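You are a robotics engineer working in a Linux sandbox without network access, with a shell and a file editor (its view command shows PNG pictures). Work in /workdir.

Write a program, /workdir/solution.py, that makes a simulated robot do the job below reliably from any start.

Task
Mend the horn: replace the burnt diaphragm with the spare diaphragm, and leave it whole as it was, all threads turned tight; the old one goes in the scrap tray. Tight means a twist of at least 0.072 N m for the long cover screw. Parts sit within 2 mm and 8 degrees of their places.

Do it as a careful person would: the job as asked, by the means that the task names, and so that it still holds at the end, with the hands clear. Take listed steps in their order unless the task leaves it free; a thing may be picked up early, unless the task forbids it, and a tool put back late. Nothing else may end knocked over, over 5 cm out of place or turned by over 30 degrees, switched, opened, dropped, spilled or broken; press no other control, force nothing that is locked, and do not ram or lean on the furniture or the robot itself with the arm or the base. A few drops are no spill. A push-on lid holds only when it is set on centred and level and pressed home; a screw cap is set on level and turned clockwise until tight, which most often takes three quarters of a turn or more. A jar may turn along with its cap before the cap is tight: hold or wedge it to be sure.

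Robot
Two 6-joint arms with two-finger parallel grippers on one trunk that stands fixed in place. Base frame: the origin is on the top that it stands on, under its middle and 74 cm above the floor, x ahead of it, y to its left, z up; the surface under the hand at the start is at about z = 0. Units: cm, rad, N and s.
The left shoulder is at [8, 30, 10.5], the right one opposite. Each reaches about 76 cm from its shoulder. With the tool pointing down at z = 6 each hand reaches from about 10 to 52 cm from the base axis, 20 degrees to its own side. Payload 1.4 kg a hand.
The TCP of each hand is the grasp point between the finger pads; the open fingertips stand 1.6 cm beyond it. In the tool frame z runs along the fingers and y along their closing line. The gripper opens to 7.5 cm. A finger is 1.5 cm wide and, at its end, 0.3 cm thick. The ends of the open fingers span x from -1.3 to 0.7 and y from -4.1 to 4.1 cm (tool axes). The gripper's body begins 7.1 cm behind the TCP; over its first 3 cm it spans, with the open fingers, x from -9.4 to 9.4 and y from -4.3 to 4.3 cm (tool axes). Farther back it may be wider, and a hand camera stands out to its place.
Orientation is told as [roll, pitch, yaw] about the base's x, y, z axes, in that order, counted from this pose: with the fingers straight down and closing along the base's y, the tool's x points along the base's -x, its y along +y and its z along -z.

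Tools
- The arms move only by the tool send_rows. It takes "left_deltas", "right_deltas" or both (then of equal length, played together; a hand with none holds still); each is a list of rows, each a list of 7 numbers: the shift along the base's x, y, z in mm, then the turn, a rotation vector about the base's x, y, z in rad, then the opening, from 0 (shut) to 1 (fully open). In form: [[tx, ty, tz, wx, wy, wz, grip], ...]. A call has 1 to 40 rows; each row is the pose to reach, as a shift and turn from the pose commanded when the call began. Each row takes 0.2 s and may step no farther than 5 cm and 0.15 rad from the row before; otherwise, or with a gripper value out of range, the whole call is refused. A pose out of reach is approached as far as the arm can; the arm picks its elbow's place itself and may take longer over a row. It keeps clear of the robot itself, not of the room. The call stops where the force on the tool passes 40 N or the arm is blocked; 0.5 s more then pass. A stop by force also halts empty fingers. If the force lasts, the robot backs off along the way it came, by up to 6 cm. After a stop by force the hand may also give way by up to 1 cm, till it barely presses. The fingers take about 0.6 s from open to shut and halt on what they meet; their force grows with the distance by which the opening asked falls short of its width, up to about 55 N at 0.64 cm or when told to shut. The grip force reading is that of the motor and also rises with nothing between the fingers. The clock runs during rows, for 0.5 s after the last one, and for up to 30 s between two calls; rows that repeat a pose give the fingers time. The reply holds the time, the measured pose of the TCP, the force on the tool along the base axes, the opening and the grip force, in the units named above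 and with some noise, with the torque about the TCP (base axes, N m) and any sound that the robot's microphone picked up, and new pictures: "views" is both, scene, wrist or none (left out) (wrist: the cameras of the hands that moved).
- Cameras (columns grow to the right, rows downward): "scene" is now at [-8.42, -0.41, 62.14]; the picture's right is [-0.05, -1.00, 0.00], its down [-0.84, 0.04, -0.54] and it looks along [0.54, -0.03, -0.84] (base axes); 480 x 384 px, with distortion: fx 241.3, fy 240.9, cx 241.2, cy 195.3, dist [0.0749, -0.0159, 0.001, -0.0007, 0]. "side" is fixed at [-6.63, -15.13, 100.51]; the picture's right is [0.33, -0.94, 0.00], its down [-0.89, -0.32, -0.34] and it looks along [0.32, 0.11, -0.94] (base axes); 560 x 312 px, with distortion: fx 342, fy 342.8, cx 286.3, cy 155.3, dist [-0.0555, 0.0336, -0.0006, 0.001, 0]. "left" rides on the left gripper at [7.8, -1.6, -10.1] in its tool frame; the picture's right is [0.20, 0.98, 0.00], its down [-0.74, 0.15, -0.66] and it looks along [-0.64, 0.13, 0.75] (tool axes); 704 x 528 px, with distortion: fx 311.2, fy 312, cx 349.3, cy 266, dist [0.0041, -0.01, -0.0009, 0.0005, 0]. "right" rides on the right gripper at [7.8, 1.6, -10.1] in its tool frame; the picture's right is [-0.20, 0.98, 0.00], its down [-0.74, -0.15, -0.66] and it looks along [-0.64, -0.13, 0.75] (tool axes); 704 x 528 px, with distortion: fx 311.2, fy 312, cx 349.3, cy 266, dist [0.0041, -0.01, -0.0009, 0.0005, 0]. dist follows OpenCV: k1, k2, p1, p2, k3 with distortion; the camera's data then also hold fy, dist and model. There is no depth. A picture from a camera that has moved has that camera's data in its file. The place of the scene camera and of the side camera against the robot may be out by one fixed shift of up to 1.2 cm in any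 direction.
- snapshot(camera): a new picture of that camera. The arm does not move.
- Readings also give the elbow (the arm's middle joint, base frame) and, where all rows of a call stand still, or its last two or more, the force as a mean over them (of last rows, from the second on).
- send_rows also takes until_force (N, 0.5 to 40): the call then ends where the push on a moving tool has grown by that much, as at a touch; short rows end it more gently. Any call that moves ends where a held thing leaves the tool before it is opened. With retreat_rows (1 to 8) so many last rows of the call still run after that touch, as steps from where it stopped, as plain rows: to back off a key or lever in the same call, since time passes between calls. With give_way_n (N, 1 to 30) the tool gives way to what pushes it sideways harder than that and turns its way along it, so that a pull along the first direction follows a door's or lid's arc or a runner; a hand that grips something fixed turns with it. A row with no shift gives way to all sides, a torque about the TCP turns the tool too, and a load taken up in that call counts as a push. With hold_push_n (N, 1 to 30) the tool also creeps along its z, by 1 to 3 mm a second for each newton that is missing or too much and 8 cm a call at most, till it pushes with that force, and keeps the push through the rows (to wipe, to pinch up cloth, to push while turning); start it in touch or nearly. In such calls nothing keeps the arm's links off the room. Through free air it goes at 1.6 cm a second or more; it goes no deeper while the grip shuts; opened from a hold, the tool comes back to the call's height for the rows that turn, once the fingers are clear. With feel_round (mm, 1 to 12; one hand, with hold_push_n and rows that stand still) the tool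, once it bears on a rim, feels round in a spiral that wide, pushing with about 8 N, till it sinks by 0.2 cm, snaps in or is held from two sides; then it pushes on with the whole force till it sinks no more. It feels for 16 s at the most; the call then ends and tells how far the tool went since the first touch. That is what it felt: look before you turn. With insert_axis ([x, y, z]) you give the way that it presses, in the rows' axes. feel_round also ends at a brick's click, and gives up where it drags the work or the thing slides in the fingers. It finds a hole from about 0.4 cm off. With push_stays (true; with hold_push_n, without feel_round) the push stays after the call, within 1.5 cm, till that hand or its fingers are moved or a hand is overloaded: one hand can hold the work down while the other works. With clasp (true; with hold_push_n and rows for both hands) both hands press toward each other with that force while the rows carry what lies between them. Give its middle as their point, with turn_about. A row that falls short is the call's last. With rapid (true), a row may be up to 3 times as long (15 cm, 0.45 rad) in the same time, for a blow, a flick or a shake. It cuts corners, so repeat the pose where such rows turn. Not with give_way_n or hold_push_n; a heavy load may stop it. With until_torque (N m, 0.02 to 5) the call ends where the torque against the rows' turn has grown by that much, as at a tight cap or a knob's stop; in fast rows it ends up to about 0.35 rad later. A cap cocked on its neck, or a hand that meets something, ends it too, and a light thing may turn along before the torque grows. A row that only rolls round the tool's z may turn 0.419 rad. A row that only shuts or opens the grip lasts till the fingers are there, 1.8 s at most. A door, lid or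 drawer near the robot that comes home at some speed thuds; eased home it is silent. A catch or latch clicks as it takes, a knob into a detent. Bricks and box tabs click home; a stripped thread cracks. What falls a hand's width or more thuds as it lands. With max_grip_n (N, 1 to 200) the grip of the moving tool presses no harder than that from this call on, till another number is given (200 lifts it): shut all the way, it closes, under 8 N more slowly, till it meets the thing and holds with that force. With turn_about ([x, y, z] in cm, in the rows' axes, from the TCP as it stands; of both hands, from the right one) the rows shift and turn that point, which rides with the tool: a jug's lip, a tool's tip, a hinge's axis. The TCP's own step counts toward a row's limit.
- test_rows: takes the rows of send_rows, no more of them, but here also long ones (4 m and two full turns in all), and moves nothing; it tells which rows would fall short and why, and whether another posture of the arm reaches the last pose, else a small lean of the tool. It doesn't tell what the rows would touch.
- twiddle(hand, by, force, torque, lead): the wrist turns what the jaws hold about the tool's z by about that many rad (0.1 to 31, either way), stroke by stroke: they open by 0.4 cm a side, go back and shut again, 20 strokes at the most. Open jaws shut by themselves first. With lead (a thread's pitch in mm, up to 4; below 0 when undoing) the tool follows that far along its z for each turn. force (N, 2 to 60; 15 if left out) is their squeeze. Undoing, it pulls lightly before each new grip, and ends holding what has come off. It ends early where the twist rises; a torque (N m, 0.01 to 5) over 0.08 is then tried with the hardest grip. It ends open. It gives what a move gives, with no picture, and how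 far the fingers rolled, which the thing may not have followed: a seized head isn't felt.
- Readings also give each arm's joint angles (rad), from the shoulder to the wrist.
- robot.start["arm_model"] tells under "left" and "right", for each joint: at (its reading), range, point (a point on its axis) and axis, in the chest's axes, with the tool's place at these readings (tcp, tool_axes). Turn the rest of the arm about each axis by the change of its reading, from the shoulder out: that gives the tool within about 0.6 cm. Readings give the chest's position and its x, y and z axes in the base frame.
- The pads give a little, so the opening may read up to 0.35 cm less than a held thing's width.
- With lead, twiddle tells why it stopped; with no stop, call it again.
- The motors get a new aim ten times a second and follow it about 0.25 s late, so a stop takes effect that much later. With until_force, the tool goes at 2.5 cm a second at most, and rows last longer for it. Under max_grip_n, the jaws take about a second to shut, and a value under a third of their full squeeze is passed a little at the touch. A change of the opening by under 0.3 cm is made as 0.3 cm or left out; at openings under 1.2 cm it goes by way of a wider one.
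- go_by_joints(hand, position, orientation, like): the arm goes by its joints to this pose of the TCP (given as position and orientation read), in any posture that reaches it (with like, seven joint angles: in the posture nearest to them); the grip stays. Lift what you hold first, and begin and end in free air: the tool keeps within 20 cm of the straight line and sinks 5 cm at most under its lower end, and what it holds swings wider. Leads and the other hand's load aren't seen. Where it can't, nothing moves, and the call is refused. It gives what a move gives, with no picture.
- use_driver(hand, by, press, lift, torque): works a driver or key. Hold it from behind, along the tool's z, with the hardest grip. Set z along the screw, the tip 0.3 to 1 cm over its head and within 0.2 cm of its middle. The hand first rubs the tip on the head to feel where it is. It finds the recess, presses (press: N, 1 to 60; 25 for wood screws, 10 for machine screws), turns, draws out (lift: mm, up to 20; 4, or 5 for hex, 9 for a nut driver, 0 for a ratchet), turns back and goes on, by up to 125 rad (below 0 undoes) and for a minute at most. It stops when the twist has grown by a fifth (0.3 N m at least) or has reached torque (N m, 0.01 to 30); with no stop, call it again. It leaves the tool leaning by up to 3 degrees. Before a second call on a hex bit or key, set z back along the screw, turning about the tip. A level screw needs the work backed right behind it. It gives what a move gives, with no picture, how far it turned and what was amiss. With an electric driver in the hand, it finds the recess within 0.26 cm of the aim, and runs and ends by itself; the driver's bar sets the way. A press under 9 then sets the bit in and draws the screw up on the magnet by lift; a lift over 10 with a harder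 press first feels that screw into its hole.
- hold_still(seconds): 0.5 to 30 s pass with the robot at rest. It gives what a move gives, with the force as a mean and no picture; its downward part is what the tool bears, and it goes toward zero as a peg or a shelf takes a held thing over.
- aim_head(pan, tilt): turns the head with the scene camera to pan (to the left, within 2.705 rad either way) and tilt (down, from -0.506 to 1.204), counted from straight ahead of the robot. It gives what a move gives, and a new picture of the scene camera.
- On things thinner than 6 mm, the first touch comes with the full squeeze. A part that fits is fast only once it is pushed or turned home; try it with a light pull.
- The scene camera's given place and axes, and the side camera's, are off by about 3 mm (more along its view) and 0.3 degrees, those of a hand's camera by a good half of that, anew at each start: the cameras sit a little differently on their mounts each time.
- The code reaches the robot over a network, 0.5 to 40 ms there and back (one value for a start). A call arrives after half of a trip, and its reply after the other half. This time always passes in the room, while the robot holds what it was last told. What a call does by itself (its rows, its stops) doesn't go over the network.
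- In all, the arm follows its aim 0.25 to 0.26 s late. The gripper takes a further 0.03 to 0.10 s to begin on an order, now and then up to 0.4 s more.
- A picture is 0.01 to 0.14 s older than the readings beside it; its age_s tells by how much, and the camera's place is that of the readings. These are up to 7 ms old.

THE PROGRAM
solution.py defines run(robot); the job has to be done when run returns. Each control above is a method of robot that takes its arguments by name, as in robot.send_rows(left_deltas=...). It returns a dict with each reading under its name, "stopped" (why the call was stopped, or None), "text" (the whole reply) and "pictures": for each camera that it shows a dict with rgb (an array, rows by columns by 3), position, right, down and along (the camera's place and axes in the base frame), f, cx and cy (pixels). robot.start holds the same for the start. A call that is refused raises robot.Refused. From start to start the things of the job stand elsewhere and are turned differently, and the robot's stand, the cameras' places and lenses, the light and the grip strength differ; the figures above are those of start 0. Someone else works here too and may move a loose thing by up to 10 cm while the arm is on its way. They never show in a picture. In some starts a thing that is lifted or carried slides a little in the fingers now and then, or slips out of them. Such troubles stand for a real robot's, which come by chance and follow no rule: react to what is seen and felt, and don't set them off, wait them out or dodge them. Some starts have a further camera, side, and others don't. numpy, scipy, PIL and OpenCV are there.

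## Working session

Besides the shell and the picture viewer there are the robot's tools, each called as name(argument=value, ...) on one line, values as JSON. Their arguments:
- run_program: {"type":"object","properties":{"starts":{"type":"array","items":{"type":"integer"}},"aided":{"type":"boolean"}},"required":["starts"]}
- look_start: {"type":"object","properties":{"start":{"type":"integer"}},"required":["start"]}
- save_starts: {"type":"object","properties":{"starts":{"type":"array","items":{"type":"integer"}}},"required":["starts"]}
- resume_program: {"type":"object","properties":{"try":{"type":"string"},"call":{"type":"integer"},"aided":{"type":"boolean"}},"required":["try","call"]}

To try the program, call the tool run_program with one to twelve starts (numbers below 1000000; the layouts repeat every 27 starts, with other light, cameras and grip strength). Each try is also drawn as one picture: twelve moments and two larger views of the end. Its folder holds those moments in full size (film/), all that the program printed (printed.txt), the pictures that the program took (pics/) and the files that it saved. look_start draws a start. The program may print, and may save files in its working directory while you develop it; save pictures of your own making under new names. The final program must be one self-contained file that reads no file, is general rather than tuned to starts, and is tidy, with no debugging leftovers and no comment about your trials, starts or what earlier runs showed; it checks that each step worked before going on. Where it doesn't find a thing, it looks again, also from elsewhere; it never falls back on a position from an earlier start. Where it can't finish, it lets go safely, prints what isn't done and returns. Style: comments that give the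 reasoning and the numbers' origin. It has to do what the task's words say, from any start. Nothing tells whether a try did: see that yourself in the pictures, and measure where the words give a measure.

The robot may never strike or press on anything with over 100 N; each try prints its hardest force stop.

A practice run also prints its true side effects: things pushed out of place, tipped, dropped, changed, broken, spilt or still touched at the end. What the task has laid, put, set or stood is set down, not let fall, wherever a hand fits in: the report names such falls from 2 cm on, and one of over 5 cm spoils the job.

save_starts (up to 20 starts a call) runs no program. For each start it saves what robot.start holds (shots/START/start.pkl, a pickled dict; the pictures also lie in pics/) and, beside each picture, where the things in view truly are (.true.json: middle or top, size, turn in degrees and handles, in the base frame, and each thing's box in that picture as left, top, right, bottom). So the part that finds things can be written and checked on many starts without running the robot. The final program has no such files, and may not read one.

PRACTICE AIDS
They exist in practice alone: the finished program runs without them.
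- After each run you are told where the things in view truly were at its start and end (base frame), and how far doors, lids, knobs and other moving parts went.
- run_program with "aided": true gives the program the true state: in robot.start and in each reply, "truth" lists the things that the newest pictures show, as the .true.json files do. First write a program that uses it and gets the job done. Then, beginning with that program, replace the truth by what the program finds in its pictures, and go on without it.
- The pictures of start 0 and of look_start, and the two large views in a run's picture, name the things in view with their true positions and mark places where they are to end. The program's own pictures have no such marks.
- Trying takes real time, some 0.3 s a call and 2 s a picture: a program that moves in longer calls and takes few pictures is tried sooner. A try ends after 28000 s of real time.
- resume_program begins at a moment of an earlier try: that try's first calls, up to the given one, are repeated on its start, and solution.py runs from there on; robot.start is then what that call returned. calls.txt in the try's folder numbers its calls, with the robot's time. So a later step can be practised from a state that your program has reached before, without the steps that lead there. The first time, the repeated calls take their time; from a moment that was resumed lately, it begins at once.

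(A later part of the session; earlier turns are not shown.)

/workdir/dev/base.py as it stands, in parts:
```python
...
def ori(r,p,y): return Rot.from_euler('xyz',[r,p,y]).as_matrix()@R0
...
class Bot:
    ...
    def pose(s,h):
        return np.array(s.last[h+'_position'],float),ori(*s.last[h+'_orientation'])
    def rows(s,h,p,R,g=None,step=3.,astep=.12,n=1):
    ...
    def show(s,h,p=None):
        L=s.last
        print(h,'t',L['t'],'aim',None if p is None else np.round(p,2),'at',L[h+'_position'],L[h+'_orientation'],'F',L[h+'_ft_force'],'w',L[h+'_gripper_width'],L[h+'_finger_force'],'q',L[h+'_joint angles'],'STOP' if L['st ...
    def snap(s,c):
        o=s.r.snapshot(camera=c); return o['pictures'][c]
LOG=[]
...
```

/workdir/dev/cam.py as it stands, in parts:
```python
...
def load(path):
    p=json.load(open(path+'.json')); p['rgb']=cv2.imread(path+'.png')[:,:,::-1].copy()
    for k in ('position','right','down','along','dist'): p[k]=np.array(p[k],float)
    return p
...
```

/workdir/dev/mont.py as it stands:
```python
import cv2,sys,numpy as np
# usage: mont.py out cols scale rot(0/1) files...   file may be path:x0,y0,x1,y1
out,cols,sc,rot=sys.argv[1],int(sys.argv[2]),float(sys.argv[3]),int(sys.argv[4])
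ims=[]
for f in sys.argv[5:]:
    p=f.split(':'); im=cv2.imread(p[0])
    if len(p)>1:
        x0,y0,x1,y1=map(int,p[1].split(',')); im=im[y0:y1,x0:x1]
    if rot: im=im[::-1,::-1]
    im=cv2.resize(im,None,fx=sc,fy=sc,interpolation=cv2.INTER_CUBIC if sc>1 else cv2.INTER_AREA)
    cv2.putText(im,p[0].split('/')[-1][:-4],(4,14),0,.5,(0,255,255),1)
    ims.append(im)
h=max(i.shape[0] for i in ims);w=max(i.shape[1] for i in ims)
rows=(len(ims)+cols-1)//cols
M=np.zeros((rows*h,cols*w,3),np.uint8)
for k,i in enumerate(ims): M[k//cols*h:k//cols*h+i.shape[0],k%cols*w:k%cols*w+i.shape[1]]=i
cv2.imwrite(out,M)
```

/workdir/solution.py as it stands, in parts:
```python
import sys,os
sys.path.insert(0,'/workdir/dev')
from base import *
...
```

View /workdir/v/a.png

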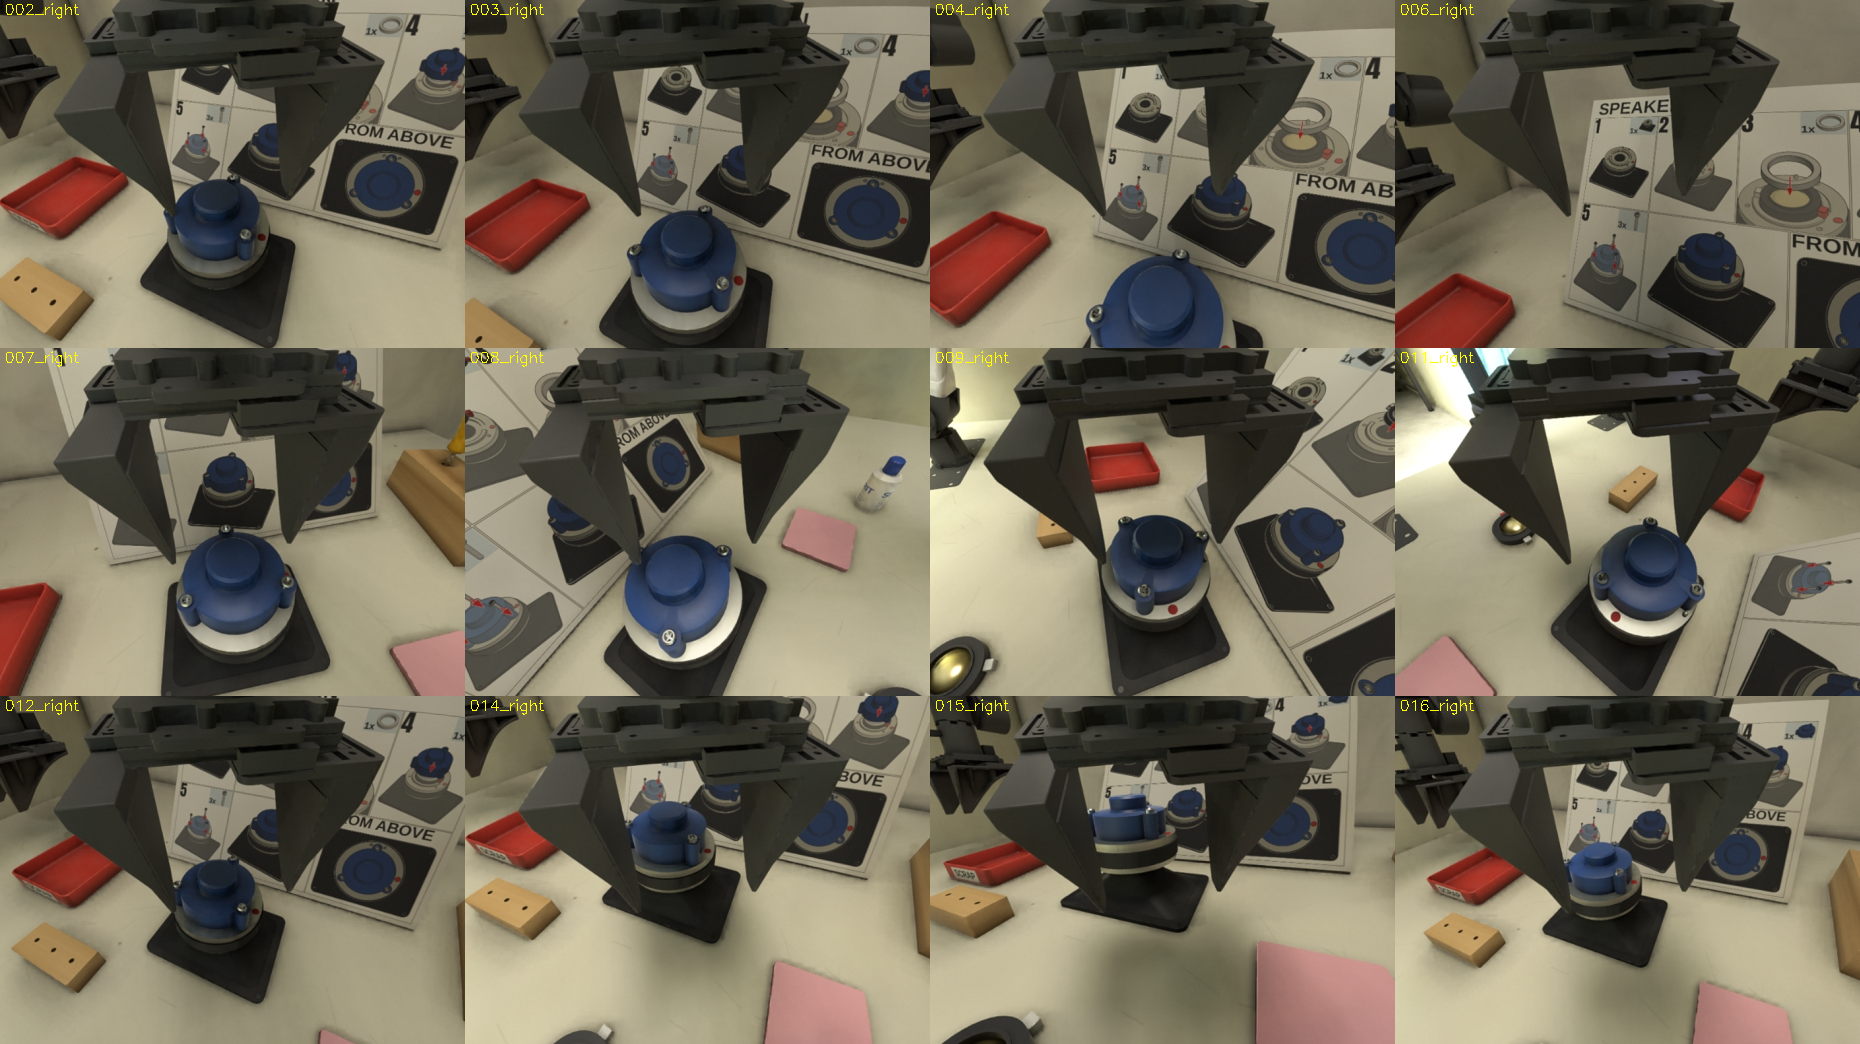

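View /workdir/v/b.png

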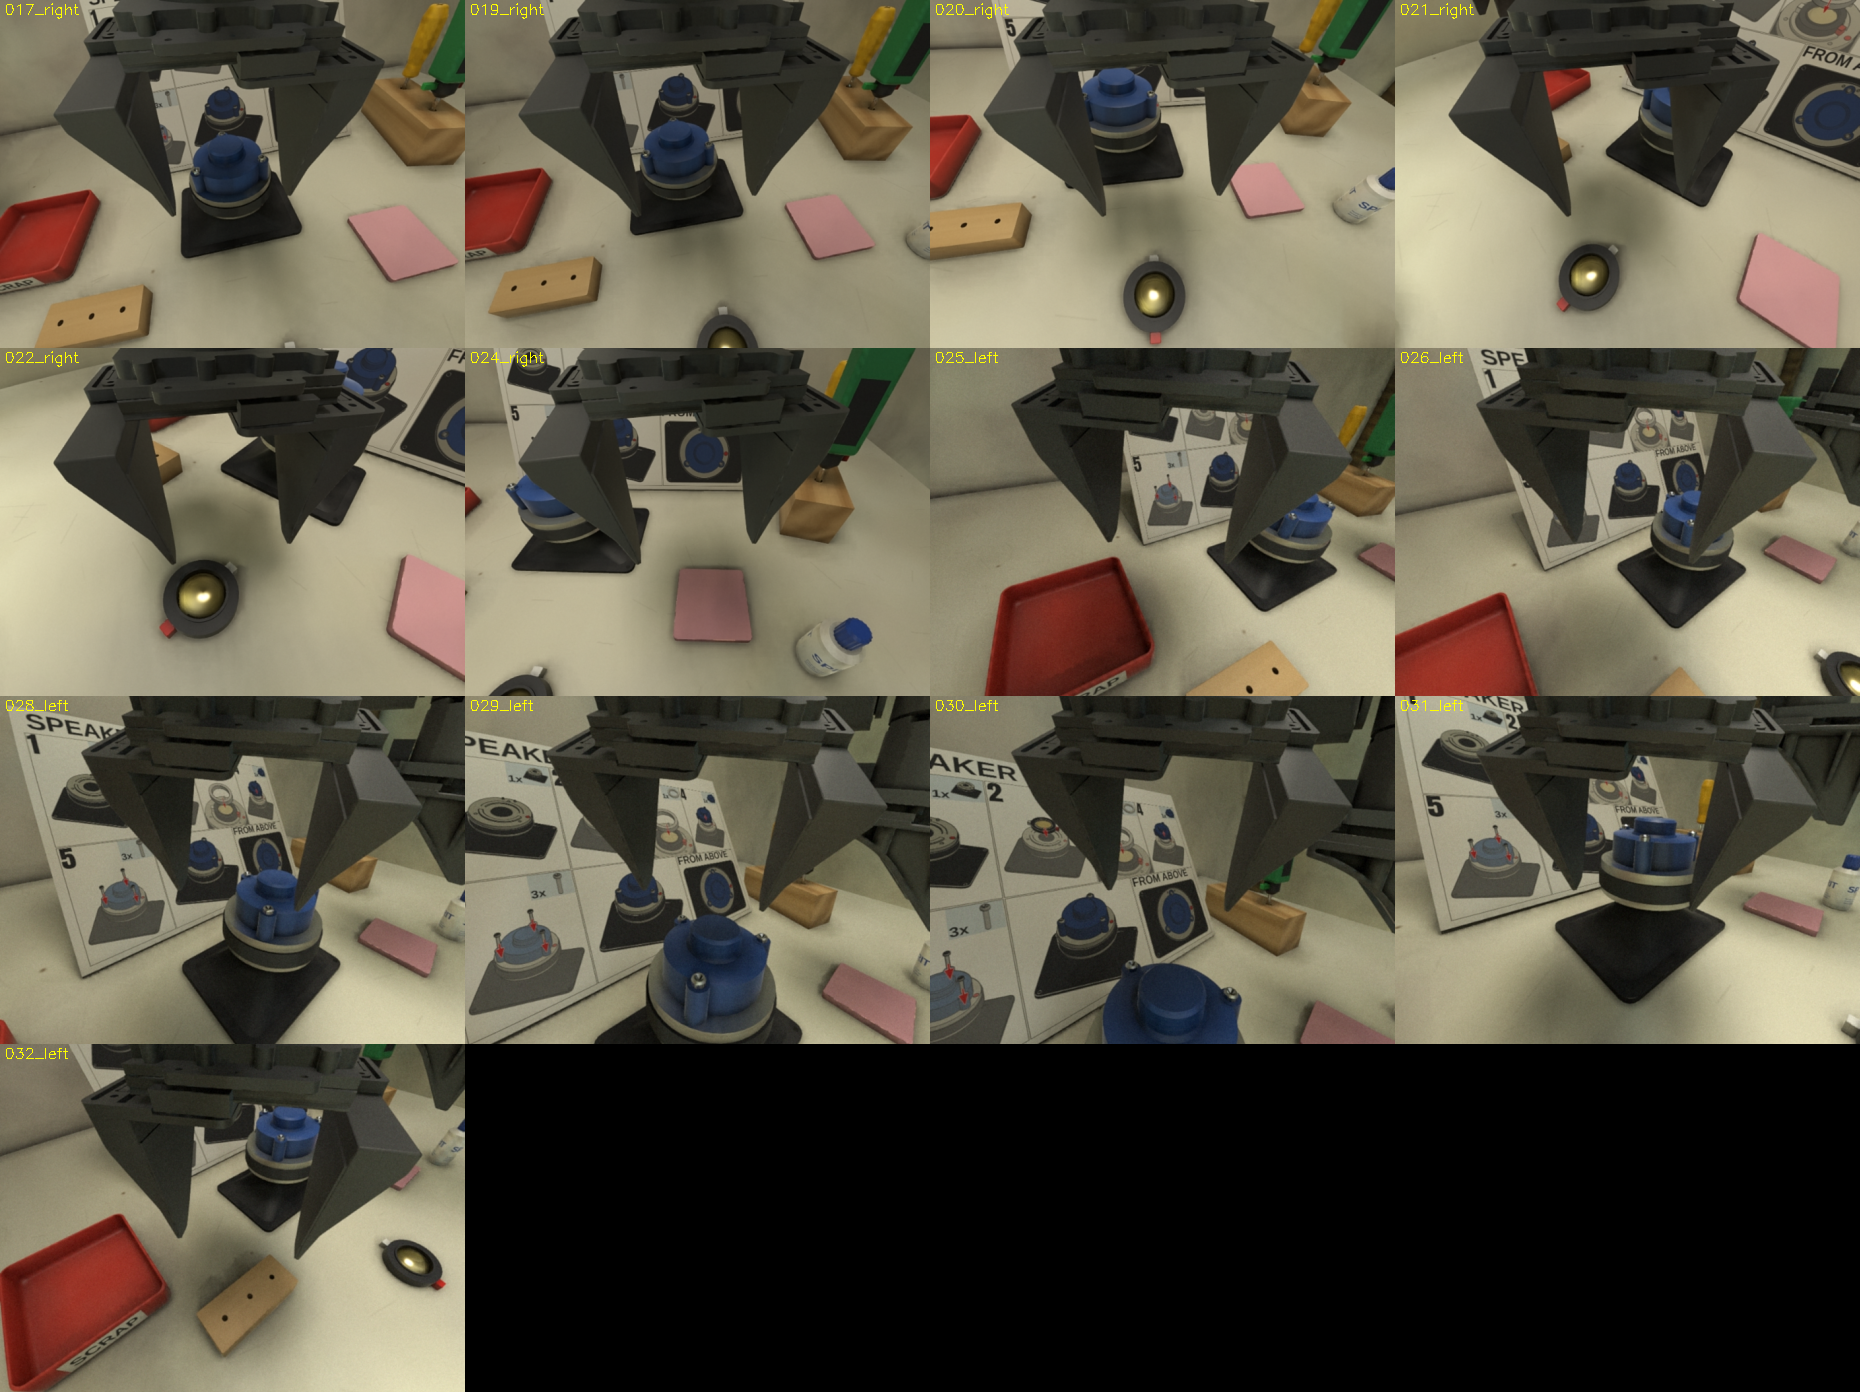

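```bash
cd /workdir; P=runs/004_start0/pics; python3 dev/mont.py v/a.png 2 3 1 $P/031_left.png:190,60,480,360 $P/015_right.png:260,140,550,400 $P/007_right.png:200,0,490,270 $P/029_left.png:200,0,490,220
```

```text
(no output)
```

View /workdir/v/a.png

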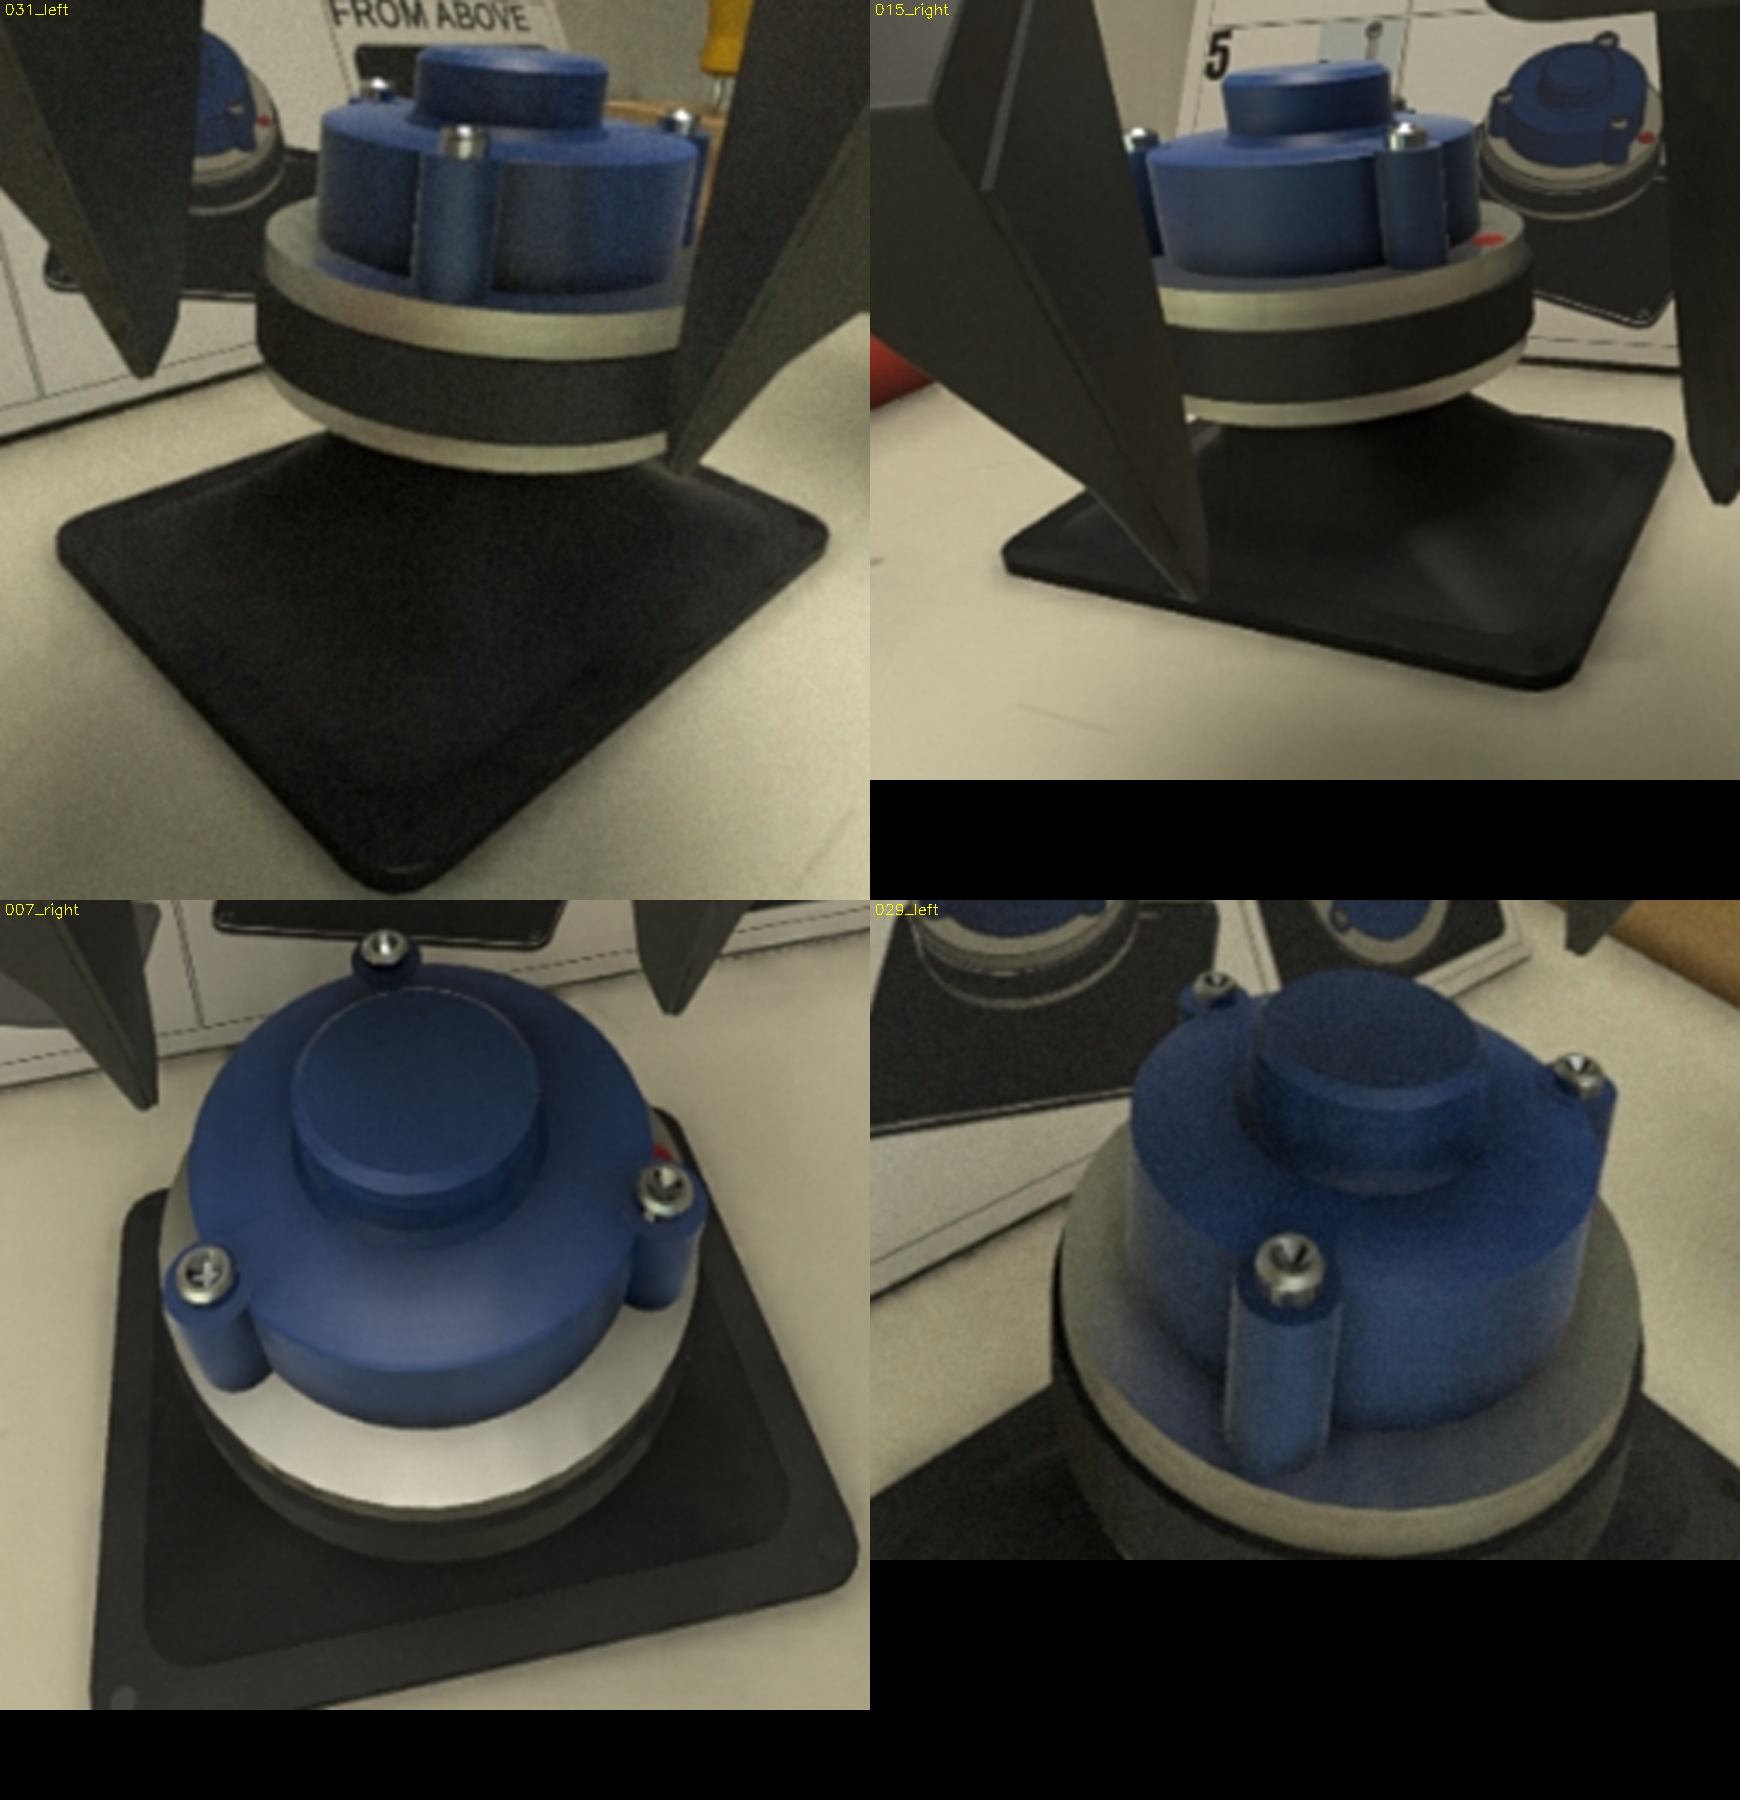

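```bash
cd /workdir; cat > dev/fit.py <<'EOF'
import numpy as np, cv2
from scipy.spatial.transform import Rotation as Rot

def frame(R=np.eye(3), p=(0,0,0)):
    T=np.eye(4); T[:3,:3]=R; T[:3,3]=p; return T
def inv(T): return frame(T[:3,:3].T,-T[:3,:3].T@T[:3,3])
def app(T,X): return np.asarray(X,float)@T[:3,:3].T+T[:3,3]
def rot(w): return Rot.from_rotvec(w).as_matrix()
def rvec(R): return Rot.from_matrix(R).as_rotvec()
def rz(a): return rot([0,0,a])

class View:
    def __init__(s,pic,hidden=None):
        s.pic=pic; s.f=np.array([pic['f'],pic.get('fy',pic['f'])]); s.c=np.array([pic['cx'],pic['cy']])
        s.dist=np.array(pic.get('dist',np.zeros(5)),float)
        A=np.array([pic['right'],pic['down'],pic['along']],float).T
        s.T=frame(Rot.from_matrix(A).as_matrix(),pic['position'])
        rgb=pic['rgb'].astype(np.float32); s.rgb=rgb
        r,g,b=rgb[...,0],rgb[...,1],rgb[...,2]
        s.ycc=cv2.GaussianBlur(np.dstack([.3*r+.5*g+.2*b,b-(r+g)/2,r-g]),(0,0),.7)
        s.h,s.w=r.shape
        s.hidden=np.zeros((s.h,s.w),bool) if hidden is None else hidden
    def px(s,X):
        x=X[...,:2]/np.maximum(X[...,2:],.1); k1,k2,p1,p2,k3=s.dist
        a,b=x[...,0],x[...,1]; r2=np.minimum(a*a+b*b,3.)
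        k=1+r2*(k1+r2*(k2+r2*k3))
        return np.stack([a*k+2*p1*a*b+p2*(r2+2*a*a),b*k+p1*(r2+2*b*b)+2*p2*a*b],-1)*s.f+s.c
    def ray(s,uv):
        uv=np.asarray(uv,float); x=(uv-s.c)/s.f
        for _ in range(6):
            X=np.concatenate([x,np.ones_like(x[...,:1])],-1); x=x+(uv-s.px(X))/s.f
        return np.concatenate([x,np.ones_like(x[...,:1])],-1)
    def free(s,uv,m=4):
        u,v=np.round(uv).astype(int).T
        ok=(u>=m)&(v>=m)&(u<s.w-m)&(v<s.h-m)
        return ok&~s.hidden[v.clip(0,s.h-1),u.clip(0,s.w-1)]
    def sample(s,uv):
        uv=uv.astype(np.float32)
        return cv2.remap(s.ycc,uv[...,0],uv[...,1],cv2.INTER_LINEAR,borderMode=cv2.BORDER_REPLICATE)

# material: mean and spread of (luma, blueness, redness)
MAT={'table':((160,-30,5),(40,12,6)),'black':((30,-2,0),(12,5,4)),'steel':((115,-15,3),(40,22,6)),
     'blue':((55,50,-22),(22,14,9)),'red':((85,-45,110),(30,20,25)),'wood':((135,-65,40),(35,15,12)),
     'chrome':((120,-8,0),(60,12,6)),'grey':((55,-2,0),(14,6,4)),'gold':((95,-50,12),(50,20,10)),
     'white':((165,-20,3),(35,12,6)),'green':((70,-5,-65),(22,12,18)),'pink':((150,-10,55),(35,12,12))}
NAMES=list(MAT); MEAN=np.array([MAT[k][0] for k in NAMES],float); SPREAD=np.array([MAT[k][1] for k in NAMES],float)

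def cyl(m,r,z0,z1,x=0.,y=0.,bore=0.,edges='tbs',step=.3): return dict(kind='cyl',m=NAMES.index(m),g=np.array([x,y,r,r,z0,z1],float),bore=bore,edges=edges,step=step)
def box(m,hx,hy,z0,z1,x=0.,y=0.,round=0.,edges='tbs',step=.3): return dict(kind='box',m=NAMES.index(m),g=np.array([x,y,hx,hy,z0,z1],float),round=round,edges=edges,step=step)

def _slab(o,d,lo,hi):
    a,b=(lo-o)/d,(hi-o)/d
    return np.minimum(a,b),np.maximum(a,b)
def _round(o,d,r):
    a=(d**2).sum(1); b=d@o; q=b*b-a*(o@o-r*r); s=np.sqrt(np.maximum(q,0))
    return np.where(q>0,(-b-s)/a,np.inf),np.where(q>0,(-b+s)/a,-np.inf)
def cast(scene,rays):
    """depth, material and face of the first solid on each camera ray; scene = [(solids, pose in camera)]"""
    depth=np.full(len(rays),np.inf); mat=np.zeros(len(rays),int); face=np.full(len(rays),-1); k=0
    for solids,T in scene:
        o=inv(T)[:3,3]; d=rays@T[:3,:3]; d=np.where(abs(d)<1e-9,1e-9,d)
        for s in solids:
            x,y,hx,hy,z0,z1=s['g']; k+=1
            a,b=_slab(o[2],d[:,2],z0,z1); top=a
            if s['kind']=='cyl':
                c,e=_round(o[:2]-(x,y),d[:,:2],hx); a,b=np.maximum(a,c),np.minimum(b,e); side=1
                if s['bore']:
                    c,e=_round(o[:2]-(x,y),d[:,:2],s['bore']); a=np.where((a>c)&(a<e),e,a)
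            else:
                c,e=_slab(o[0],d[:,0],x-hx,x+hx); f,g=_slab(o[1],d[:,1],y-hy,y+hy)
                a,b=np.maximum(a,np.maximum(c,f)),np.minimum(b,np.minimum(e,g)); side=1+(c>f)
            hit=(a<b)&(a>0)&(a<depth)
            depth[hit]=a[hit]; mat[hit]=s['m']; face[hit]=(3*k+np.where(a==top,0,side))[hit]
    return depth,mat,face

def outline(solids,eye):
    """rows: solid, u, v, height fraction, tangent xyz"""
    out=[]
    for i,s in enumerate(solids):
        x,y,hx,hy,z0,z1=s['g']; st=s['step']; E=s['edges']
        levels=[1.]*('t' in E)+[0.]*('b' in E)
        up=np.linspace(0,1,int((z1-z0)/st)+3)[1:-1]
        if s['kind']=='cyl':
            a=np.linspace(0,2*np.pi,max(16,int(2*np.pi*hx/st)),endpoint=False); c,n=np.cos(a),np.sin(a)
            for f in levels: out.append(np.c_[0*a+i,c,n,0*a+f,-n,c,0*a])
            for f in [1.]*('i' in E)+[0.]*('j' in E):
                q=s['bore']/hx; out.append(np.c_[0*a+i,q*c,q*n,0*a+f,-n,c,0*a])
            e=eye[:2]-(x,y); L=np.hypot(*e)
            if 's' in E and L>1.05*hx:
                for b in np.arctan2(e[1],e[0])+np.array([1,-1])*np.arccos(hx/L):
                    out.append(np.c_[0*up+i,0*up+np.cos(b),0*up+np.sin(b),up,0*up,0*up,0*up+1])
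        else:
            for sg in (1,-1):
                for f in levels:
                    a=np.linspace(-1,1,int(2*hx/st)+3)[1:-1]*(1-s['round']/hx); out.append(np.c_[0*a+i,a,0*a+sg,0*a+f,0*a+1,0*a,0*a])
                    a=np.linspace(-1,1,int(2*hy/st)+3)[1:-1]*(1-s['round']/hy); out.append(np.c_[0*a+i,0*a+sg,a,0*a+f,0*a,0*a+1,0*a])
                if 's' in E:
                    for sh in (1,-1): out.append(np.c_[0*up+i,0*up+sg,0*up+sh,up,0*up,0*up,0*up+1])
    return np.vstack(out)
def place(G,S):
    g=G[S[:,0].astype(int)]
    return np.c_[g[:,0]+g[:,2]*S[:,1],g[:,1]+g[:,3]*S[:,2],g[:,4]+(g[:,5]-g[:,4])*S[:,3]]

def edges(v,solids,T,others=()):
    """visible outline points with a change of material across them"""
    S=outline(solids,inv(T)[:3,3]); X=place(np.array([s['g'] for s in solids]),S); C=app(T,X)
    uv=v.px(C); ok=(C[:,2]>2)&v.free(uv); S,X,C,uv=S[ok],X[ok],C[ok],uv[ok]
    t=v.px(app(T,X+.01*S[:,4:]))-uv; t/=np.linalg.norm(t,axis=1,keepdims=True)+1e-9; n=np.c_[-t[:,1],t[:,0]]
    scene=[(solids,T)]+list(others); r=C/C[:,2:]; e=np.c_[n/v.f,0*n[:,0]]; N=len(r)
    d,m,_=cast(scene,np.vstack([r+.4*e,r-.4*e,r+2*e,r-2*e])); d=d.reshape(4,N); m=m.reshape(4,N)
    ok=(np.maximum(d[0],d[1])>C[:,2]-.15)&(np.minimum(d[0],d[1])>C[:,2]-.6)&(m[0]!=m[1])&(m[0]==m[2])&(m[1]==m[3])
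    diff=MEAN[m[0]]-MEAN[m[1]]; w=diff/(SPREAD[m[0]]**2+SPREAD[m[1]]**2)
    sep=(w*diff).sum(1); ok&=sep>2.
    w=w/np.maximum(sep,1e-9)[:,None]
    return dict(S=S[ok],X=X[ok],uv=uv[ok],n=n[ok],w=w[ok],depth=C[ok,2])

def response(v,E,offs,shift=np.zeros(2)):
    """edge strength along each normal, 1 = the full step expected"""
    n=E['n']; t=np.c_[n[:,1],-n[:,0]]
    P=E['uv'][:,None]+shift+offs[None,:,None]*n[:,None]
    g=sum(v.sample(P+k*t[:,None]+n[:,None]*1.2)-v.sample(P+k*t[:,None]-n[:,None]*1.2) for k in (-1.5,0,1.5))/3
    return (g*E['w'][:,None]).sum(2)

def match(v,E,reach):
    offs=np.arange(-reach,reach+.01,.5); r=response(v,E,offs)
    peak=np.zeros_like(r,bool); peak[:,1:-1]=(r[:,1:-1]>=r[:,:-2])&(r[:,1:-1]>r[:,2:])
    sc=np.where(peak,np.minimum(r,.6)*(1-.5*(offs/reach)**2),-1); j=sc.argmax(1).clip(1,len(offs)-2); i=np.arange(len(r))
    a,b,c=r[i,j-1],r[i,j],r[i,j+1]
    off=offs[j]+.25*(a-c)/np.minimum(a-2*b+c,-1e-6)
    wt=np.where(sc[i,j]>0,np.clip((b-.1)/.3,0,1),0)
    return np.where(wt>0,off,0),wt

def shift_search(v,E,reach):
    k=slice(None,None,max(1,len(E['uv'])//250)); uv,n,w=E['uv'][k],E['n'][k],E['w'][k]
    im=cv2.GaussianBlur(v.ycc,(0,0),1.8); gx=cv2.Sobel(im,-1,1,0)*.6; gy=cv2.Sobel(im,-1,0,1)*.6
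    gx[v.hidden]=0; gy[v.hidden]=0
    gx,gy=[cv2.copyMakeBorder(g,*[reach]*4,cv2.BORDER_CONSTANT) for g in (gx,gy)]
    sc=0
    for (a,b),(nx,ny),ww in zip(np.round(uv).astype(int),n,w):
        win=np.s_[b:b+2*reach+1:2,a:a+2*reach+1:2]
        sc=sc+np.clip((gx[win]*nx+gy[win]*ny)@ww,-.15,.45)
    j,i=np.unravel_index(sc.argmax(),sc.shape)
    return np.array([2*i-reach,2*j-reach],float),sc.max()/len(uv)

def bump(T,x,c):
    """T turned by x[3:] about the camera-frame point c and shifted by x[:3]"""
    R=rot(x[3:]); return frame(R,c-R@c+x[:3])@T

def fit(v,solids,T0,search=0,spread=(1.,.1),others=(),reaches=(9,7,5,4,3,2.5,2.5),Tp=None,round=False):
    T=T0; Tp=T0 if Tp is None else Tp
    if search:
        E=edges(v,solids,T,others)
        if len(E['X'])<12: return None
        sh,_=shift_search(v,E,search); m=E['uv'].mean(0); a,b=v.ray(np.array([m,m+sh]))
        w=np.cross(a,b)/np.linalg.norm(a)/np.linalg.norm(b); T=frame(rot(w))@T
    W=np.r_[[1/spread[0]]*3,[1/spread[1]]*3]
    for reach in reaches:
        E=edges(v,solids,T,others)
        if len(E['X'])<12: return None
        off,wt=match(v,E,reach); aim=E['uv']+off[:,None]*E['n']; mid=E['X'].mean(0)
        for _ in range(3):
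            C=app(T,E['X']); c=app(T,mid); uv=v.px(C); r=((aim-uv)*E['n']).sum(1)
            g=np.stack([((v.px(C+1e-3*e)-uv)*E['n']).sum(1)*1e3 for e in np.eye(3)],1)
            J=np.c_[g,np.cross(C-c,g)]
            w=wt/(1+(r/(reach/4))**2)**2/(reach/2.5)**2
            r0=np.r_[app(Tp,mid)-c,rvec(Tp[:3,:3]@T[:3,:3].T)]
            H=J.T@(J*w[:,None])+np.diag(W**2)
            T=bump(T,np.linalg.solve(H,J.T@(w*r)+W**2*r0),c)
    good=(wt>.3)&(abs(r)<1.)
    return dict(T=T,share=good.mean(),count=int(good.sum()),rms=np.sqrt((w*r*r).sum()/(w.sum()+1e-9)),E=E,aim=aim,wt=wt,r=r,cov=np.linalg.inv(H),good=good)

def draw(v,F,sc=2,pad=25,flip=True):
    im=cv2.resize(np.clip(v.rgb[:,:,::-1]*np.where(v.hidden,.6,1.2)[...,None],0,255).astype(np.uint8),None,fx=sc,fy=sc,interpolation=cv2.INTER_CUBIC)
    Fs=F if isinstance(F,list) else [F]; al=[]
    for F in Fs:
        uv=v.px(app(F['T'],F['E']['X'])); al.append(uv)
        for p,g in zip(uv,F['good']): cv2.circle(im,tuple(np.round(((p+.5)*sc-.5)*16).astype(int)),14,(0,255,0) if g else (0,0,255),-1,cv2.LINE_AA,4)
    uv=np.vstack(al)
    lo=np.maximum((uv.min(0)-pad)*sc,0).astype(int); hi=((uv.max(0)+pad)*sc).astype(int)
    im=im[lo[1]:hi[1],lo[0]:hi[0]]
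    return np.ascontiguousarray(im[::-1,::-1] if flip else im)
def sheet(ims,path,cols=4,size=480,labels=None):
    rows=(len(ims)+cols-1)//cols; M=np.zeros((rows*size,cols*size,3),np.uint8)
    for k,i in enumerate(ims):
        s=size/max(i.shape[:2]); i=cv2.resize(i,None,fx=s,fy=s,interpolation=cv2.INTER_AREA if s<1 else cv2.INTER_CUBIC)[:size,:size].copy()
        if labels: cv2.putText(i,str(labels[k]),(3,14),0,.5,(0,255,255),1)
        M[k//cols*size:k//cols*size+i.shape[0],k%cols*size:k%cols*size+i.shape[1]]=i
    cv2.imwrite(path,M)
EOF
cat > dev/t1.py <<'EOF'
import sys,pickle,time; sys.path.insert(0,'/workdir/dev')
from fit import *
from scipy.optimize import least_squares
L=pickle.load(open('runs/004_start0/log.pkl','rb'))[1:]
# open gripper mask from the pictures' constancy
masks={}
POLY={'right':[(0,528),(0,528),(145,528),(140,475),(122,435),(150,385),(262,228),(272,232),(288,330),(290,397),(340,390),(348,425),(478,418),(437,200),(442,198),(604,322),(624,354),(570,445),(580,470),(530,505),(530,528)]}
def mask(h):
    m=np.zeros((528,704),np.uint8); P=np.array(POLY['right'])
    if h=='left': P=np.c_[697-P[:,0],P[:,1]]
    cv2.fillPoly(m,[P.astype(np.int32)],1); return cv2.dilate(m,np.ones((13,13)))>0
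names='plate_r plate_z0 mag_r mag_z0 low_r low_z0 fl_t cov_r cov_z knob_r boss_r boss_z bolt head_r'.split()
p0=np.array([5.0,7.0,5.1,5.3,5.0,4.5,.4,3.6,10.2,1.8,.65,10.3,4.1,.38])
def model(p):
    d=dict(zip(names,p))
    M=[box('black',6,8,0,d['fl_t'],round=1.,edges='tb',step=.5),cyl('black',3.,0,4.6,edges=''),cyl('black',4.8,0,1.6,edges=''),cyl('steel',d['low_r'],d['low_z0'],d['mag_z0']),cyl('black',d['mag_r'],d['mag_z0'],d['plate_z0']),cyl('steel',d['plate_r'],d['plate_z0'],7.8),
       cyl('blue',d['cov_r'],7.8,d['cov_z']),cyl('blue',d['knob_r'],10,11.7)]
    for a in (0,2*np.pi/3,-2*np.pi/3):
        x,y=d['bolt']*np.cos(a),d['bolt']*np.sin(a)
        M+=[cyl('blue',d['boss_r'],7.8,d['boss_z'],x,y),cyl('chrome',d['head_r'],d['boss_z'],10.62,x,y,step=.1)]
    return M
H=frame(p=[37.8,-10,0])
V=[]
for l in L:
    h=list(l['pictures'])[0]; V.append(View(l['pictures'][h],mask(h))); V[-1].l=l; V[-1].hand=h
use=[0,1,2,4,5,6,7,8,9,10,11,12,13,14,17,18,19,20,21,23,24]
V=[V[i] for i in use]
Ts=[inv(v.T)@H for v in V]; p=p0.copy()
for it in range(4):
    t=time.time()
    F=[fit(v,model(p),T,search=44 if it==0 else 0,Tp=inv(v.T)@H) for v,T in zip(V,Ts)]
    print('time',(time.time()-t)/len(V),[round(f['share'],2) for f in F])
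    Ts=[f['T'] for f in F]
    D=[]
    for v,T in zip(V,Ts):
        E=edges(v,model(p),T); off,wt=match(v,E,6 if it<2 else 3); D.append((E,E['uv']+off[:,None]*E['n'],wt))
    def res(x):
        G=np.array([s['g'] for s in model(x[:len(p)])]); o=[]
        for k,(v,T,(E,aim,wt)) in enumerate(zip(V,Ts,D)):
            TT=bump(T,x[len(p)+6*k:][:6],T[:3,3])
            o.append(((v.px(app(TT,place(G,E['S'])))-aim)*E['n']).sum(1)*np.sqrt(wt))
        return np.concatenate(o+[(x[:len(p)]-p0)*2,x[len(p):]*1])
    s=least_squares(res,np.r_[p,np.zeros(6*len(V))],loss='cauchy',f_scale=.7 if it>1 else 1.5,max_nfev=12)
    p=s.x[:len(p)]; Ts=[bump(T,s.x[len(p)+6*k:][:6],T[:3,3]) for k,T in enumerate(Ts)]
    print(dict(zip(names,p.round(3).tolist())))
F=[fit(v,model(p),T,Tp=inv(v.T)@H) for v,T in zip(V,Ts)]
sheet([draw(v,f) for v,f in zip(V,F)][:12],'v/a.png',labels=use)
sheet([draw(v,f) for v,f in zip(V,F)][12:],'v/b.png',labels=use[12:])
from base import ori
for v,f in zip(V,F):
    Ttrue=H@inv(f['T']); Err=Ttrue@inv(v.T); tcp=np.array(v.l[v.hand+'_position'])
    print(v.hand,'share %.2f rms %.2f'%(f['share'],f['rms']),'dTCP',(app(Err,tcp)-tcp).round(2),'rot base',np.degrees(rvec(Err[:3,:3])).round(1),'rot tool',np.degrees(rvec(Err[:3,:3])@ori(*v.l[v.hand+'_orientation'])).round(1),v.l[v.hand+'_joint angles'])
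EOF
python3 dev/t1.py
```

```text
time 0.07393567902701241 [np.float64(0.53), np.float64(0.45), np.float64(0.36), np.float64(0.58), np.float64(0.54), np.float64(0.49), np.float64(0.52), np.float64(0.51), np.float64(0.55), np.float64(0.61), np.float64(0.59), np.float64(0.57), np.float64(0.58), np.float64(0.66), np.float64(0.69), np.float64(0.61), np.float64(0.6), np.float64(0.51), np.float64(0.42), np.float64(0.61), np.float64(0.65)]
{'plate_r': 4.997, 'plate_z0': 7.011, 'mag_r': 5.175, 'mag_z0': 5.415, 'low_r': 5.035, 'low_z0': 4.81, 'fl_t': 0.422, 'cov_r': 3.898, 'cov_z': 10.222, 'knob_r': 1.956, 'boss_r': 0.67, 'boss_z': 10.417, 'bolt': 4.144, 'head_r': 0.414}
time 0.04611078898111979 [np.float64(0.78), np.float64(0.81), np.float64(0.8), np.float64(0.89), np.float64(0.82), np.float64(0.76), np.float64(0.76), np.float64(0.75), np.float64(0.69), np.float64(0.7), np.float64(0.81), np.float64(0.71), np.float64(0.73), np.float64(0.79), np.float64(0.85), np.float64(0.81), np.float64(0.82), np.float64(0.7), np.float64(0.52), np.float64(0.62), np.float64(0.83)]
{'plate_r': 4.989, 'plate_z0': 7.011, 'mag_r': 5.19, 'mag_z0': 5.434, 'low_r': 5.042, 'low_z0': 4.822, 'fl_t': 0.408, 'cov_r': 3.937, 'cov_z': 10.176, 'knob_r': 1.954, 'boss_r': 0.671, 'boss_z': 10.445, 'bolt': 4.129, 'head_r': 0.418}
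time 0.05322511990865072 [np.float64(0.82), np.float64(0.87), np.float64(0.82), np.float64(0.91), np.float64(0.86), np.float64(0.84), np.float64(0.83), np.float64(0.78), np.float64(0.7), np.float64(0.7), np.float64(0.82), np.float64(0.72), np.float64(0.75), np.float64(0.83), np.float64(0.84), np.float64(0.83), np.float64(0.81), np.float64(0.69), np.float64(0.52), np.float64(0.63), np.float64(0.85)]
{'plate_r': 4.994, 'plate_z0': 6.994, 'mag_r': 5.191, 'mag_z0': 5.418, 'low_r': 5.039, 'low_z0': 4.803, 'fl_t': 0.398, 'cov_r': 3.929, 'cov_z': 10.179, 'knob_r': 1.945, 'boss_r': 0.67, 'boss_z': 10.477, 'bolt': 4.121, 'head_r': 0.419}
time 0.04619585900079636 [np.float64(0.85), np.float64(0.85), np.float64(0.8), np.float64(0.9), np.float64(0.86), np.float64(0.84), np.float64(0.82), np.float64(0.8), np.float64(0.72), np.float64(0.7), np.float64(0.82), np.float64(0.72), np.float64(0.75), np.float64(0.8), np.float64(0.83), np.float64(0.82), np.float64(0.81), np.float64(0.72), np.float64(0.51), np.float64(0.63), np.float64(0.83)]
{'plate_r': 4.994, 'plate_z0': 6.985, 'mag_r': 5.191, 'mag_z0': 5.41, 'low_r': 5.037, 'low_z0': 4.794, 'fl_t': 0.405, 'cov_r': 3.93, 'cov_z': 10.182, 'knob_r': 1.944, 'boss_r': 0.67, 'boss_z': 10.496, 'bolt': 4.12, 'head_r': 0.421}
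right share 0.85 rms 0.16 dTCP [ 0.2  -0.9   0.01] rot base [-2.4  1.6  1.2] rot tool [ 0.9  2.6 -1.4] [0.555, 0.246, 0.0, 1.386, 1.285, 1.564, -0.012]
right share 0.84 rms 0.22 dTCP [ 0.18 -0.9  -0.08] rot base [-2.6  1.6  1.1] rot tool [ 1.   2.7 -1.4] [0.56, 0.326, 0.0, 1.253, 1.279, 1.574, 0.0]
right share 0.79 rms 0.22 dTCP [ 0.1  -0.91 -0.27] rot base [-2.8  1.5  0.7] rot tool [ 1.1  2.8 -1.3] [0.56, 0.377, 0.0, 1.159, 1.213, 1.574, -0.002]
right share 0.89 rms 0.18 dTCP [ 0.05 -0.77 -0.08] rot base [-2.7  1.7  1.4] rot tool [ 2.5  1.9 -1.6] [0.518, 0.422, 0.0, 1.206, 1.358, 1.566, 0.511]
right share 0.85 rms 0.17 dTCP [-0.16 -0.68 -0.23] rot base [-2.4  2.1  1.5] rot tool [ 3.2 -0.2 -1.6] [0.424, 0.26, 0.0, 1.443, 1.3, 1.548, 1.262]
right share 0.84 rms 0.20 dTCP [ 0.32 -0.82  0.02] rot base [-2.5  1.8  1.2] rot tool [-1.5  2.6 -1.3] [0.63, 0.358, 0.0, 1.302, 1.358, 1.569, -0.81]
right share 0.81 rms 0.20 dTCP [ 0.29 -0.74 -0.16] rot base [-2.8  1.7  1.1] rot tool [-3.1  0.6 -1.3] [0.693, 0.161, 0.0, 1.559, 1.276, 1.58, -1.665]
right share 0.79 rms 0.15 dTCP [ 0.14 -0.8   0.07] rot base [-2.6  1.5  1.5] rot tool [ 1.1  2.7 -1.7] [0.578, 0.229, 0.0, 1.375, 1.391, 1.59, -0.005]
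right share 0.75 rms 0.19 dTCP [ 0.12 -0.84  0.08] rot base [-2.6  1.5  1.4] rot tool [ 1.2  2.6 -1.6] [0.55, 0.035, 0.0, 1.778, 1.183, 1.574, -0.003]
right share 0.71 rms 0.17 dTCP [ 0.14 -0.88 -0.33] rot base [-2.8  1.8  0.8] rot tool [ 0.9  3.  -1.4] [0.527, -0.344, 0.0, 2.323, 0.667, 1.553, -0.028]
right share 0.83 rms 0.19 dTCP [ 0.12 -0.92 -0.14] rot base [-2.4  1.4  1. ] rot tool [ 0.9  2.4 -1.3] [0.524, -0.176, 0.0, 1.836, 1.168, 1.548, -0.033]
right share 0.73 rms 0.17 dTCP [ 0.23 -1.16 -0.16] rot base [-3.1  0.9  1.1] rot tool [ 2.9  1.  -1.4] [0.681, 0.084, 0.0, 1.6, 1.264, 1.552, 0.682]
right share 0.75 rms 0.18 dTCP [ 0.35 -1.12 -0.1 ] rot base [-3.   0.8  1.1] rot tool [ 2.9  0.9 -1.3] [0.7, 0.07, 0.0, 1.607, 1.363, 1.553, 0.696]
right share 0.81 rms 0.15 dTCP [ 0.4  -1.12  0.08] rot base [-3.   1.   1.2] rot tool [ 3.   1.  -1.1] [0.745, 0.03, 0.0, 1.808, 1.319, 1.566, 0.747]
right share 0.83 rms 0.12 dTCP [ 0.04 -0.5   0.15] rot base [-1.4  2.1  1.4] rot tool [ 0.8  2.4 -1.5] [0.204, -0.141, 0.0, 1.88, 1.311, 1.58, 0.003]
left share 0.81 rms 0.16 dTCP [ 0.33  0.61 -0.27] rot base [ 1.7  0.8 -3. ] rot tool [-0.1  1.7  3.1] [0.618, 0.185, 0.0, 1.506, 1.182, 1.571, 0.019]
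left share 0.81 rms 0.17 dTCP [ 0.52  0.7  -0.37] rot base [ 2.   0.3 -2.9] rot tool [-0.2  1.7  3.1] [0.784, 0.291, 0.0, 1.382, 1.143, 1.571, -0.005]
left share 0.72 rms 0.19 dTCP [ 0.63  0.71 -0.6 ] rot base [ 2.6 -0.1 -2.7] rot tool [-0.3  1.9  3.3] [0.846, 0.356, 0.0, 1.333, 0.956, 1.569, -0.005]
left share 0.52 rms 0.25 dTCP [ 0.65  0.6  -0.69] rot base [ 2.9 -0.5 -2.5] rot tool [-0.5  1.8  3.3] [0.894, 0.489, 0.0, 1.117, 0.93, 1.59, 0.023]
left share 0.63 rms 0.20 dTCP [ 0.57  0.54 -0.77] rot base [ 3.1 -0.2 -2.9] rot tool [-0.2  2.3  3.7] [0.892, 0.251, 0.0, 1.733, 0.576, 1.583, 0.016]
left share 0.84 rms 0.17 dTCP [ 0.44  0.53 -0.23] rot base [ 1.3  0.5 -3. ] rot tool [-0.4  1.3  3. ] [0.833, 0.356, 0.0, 1.405, 1.367, 1.574, -0.009]
```

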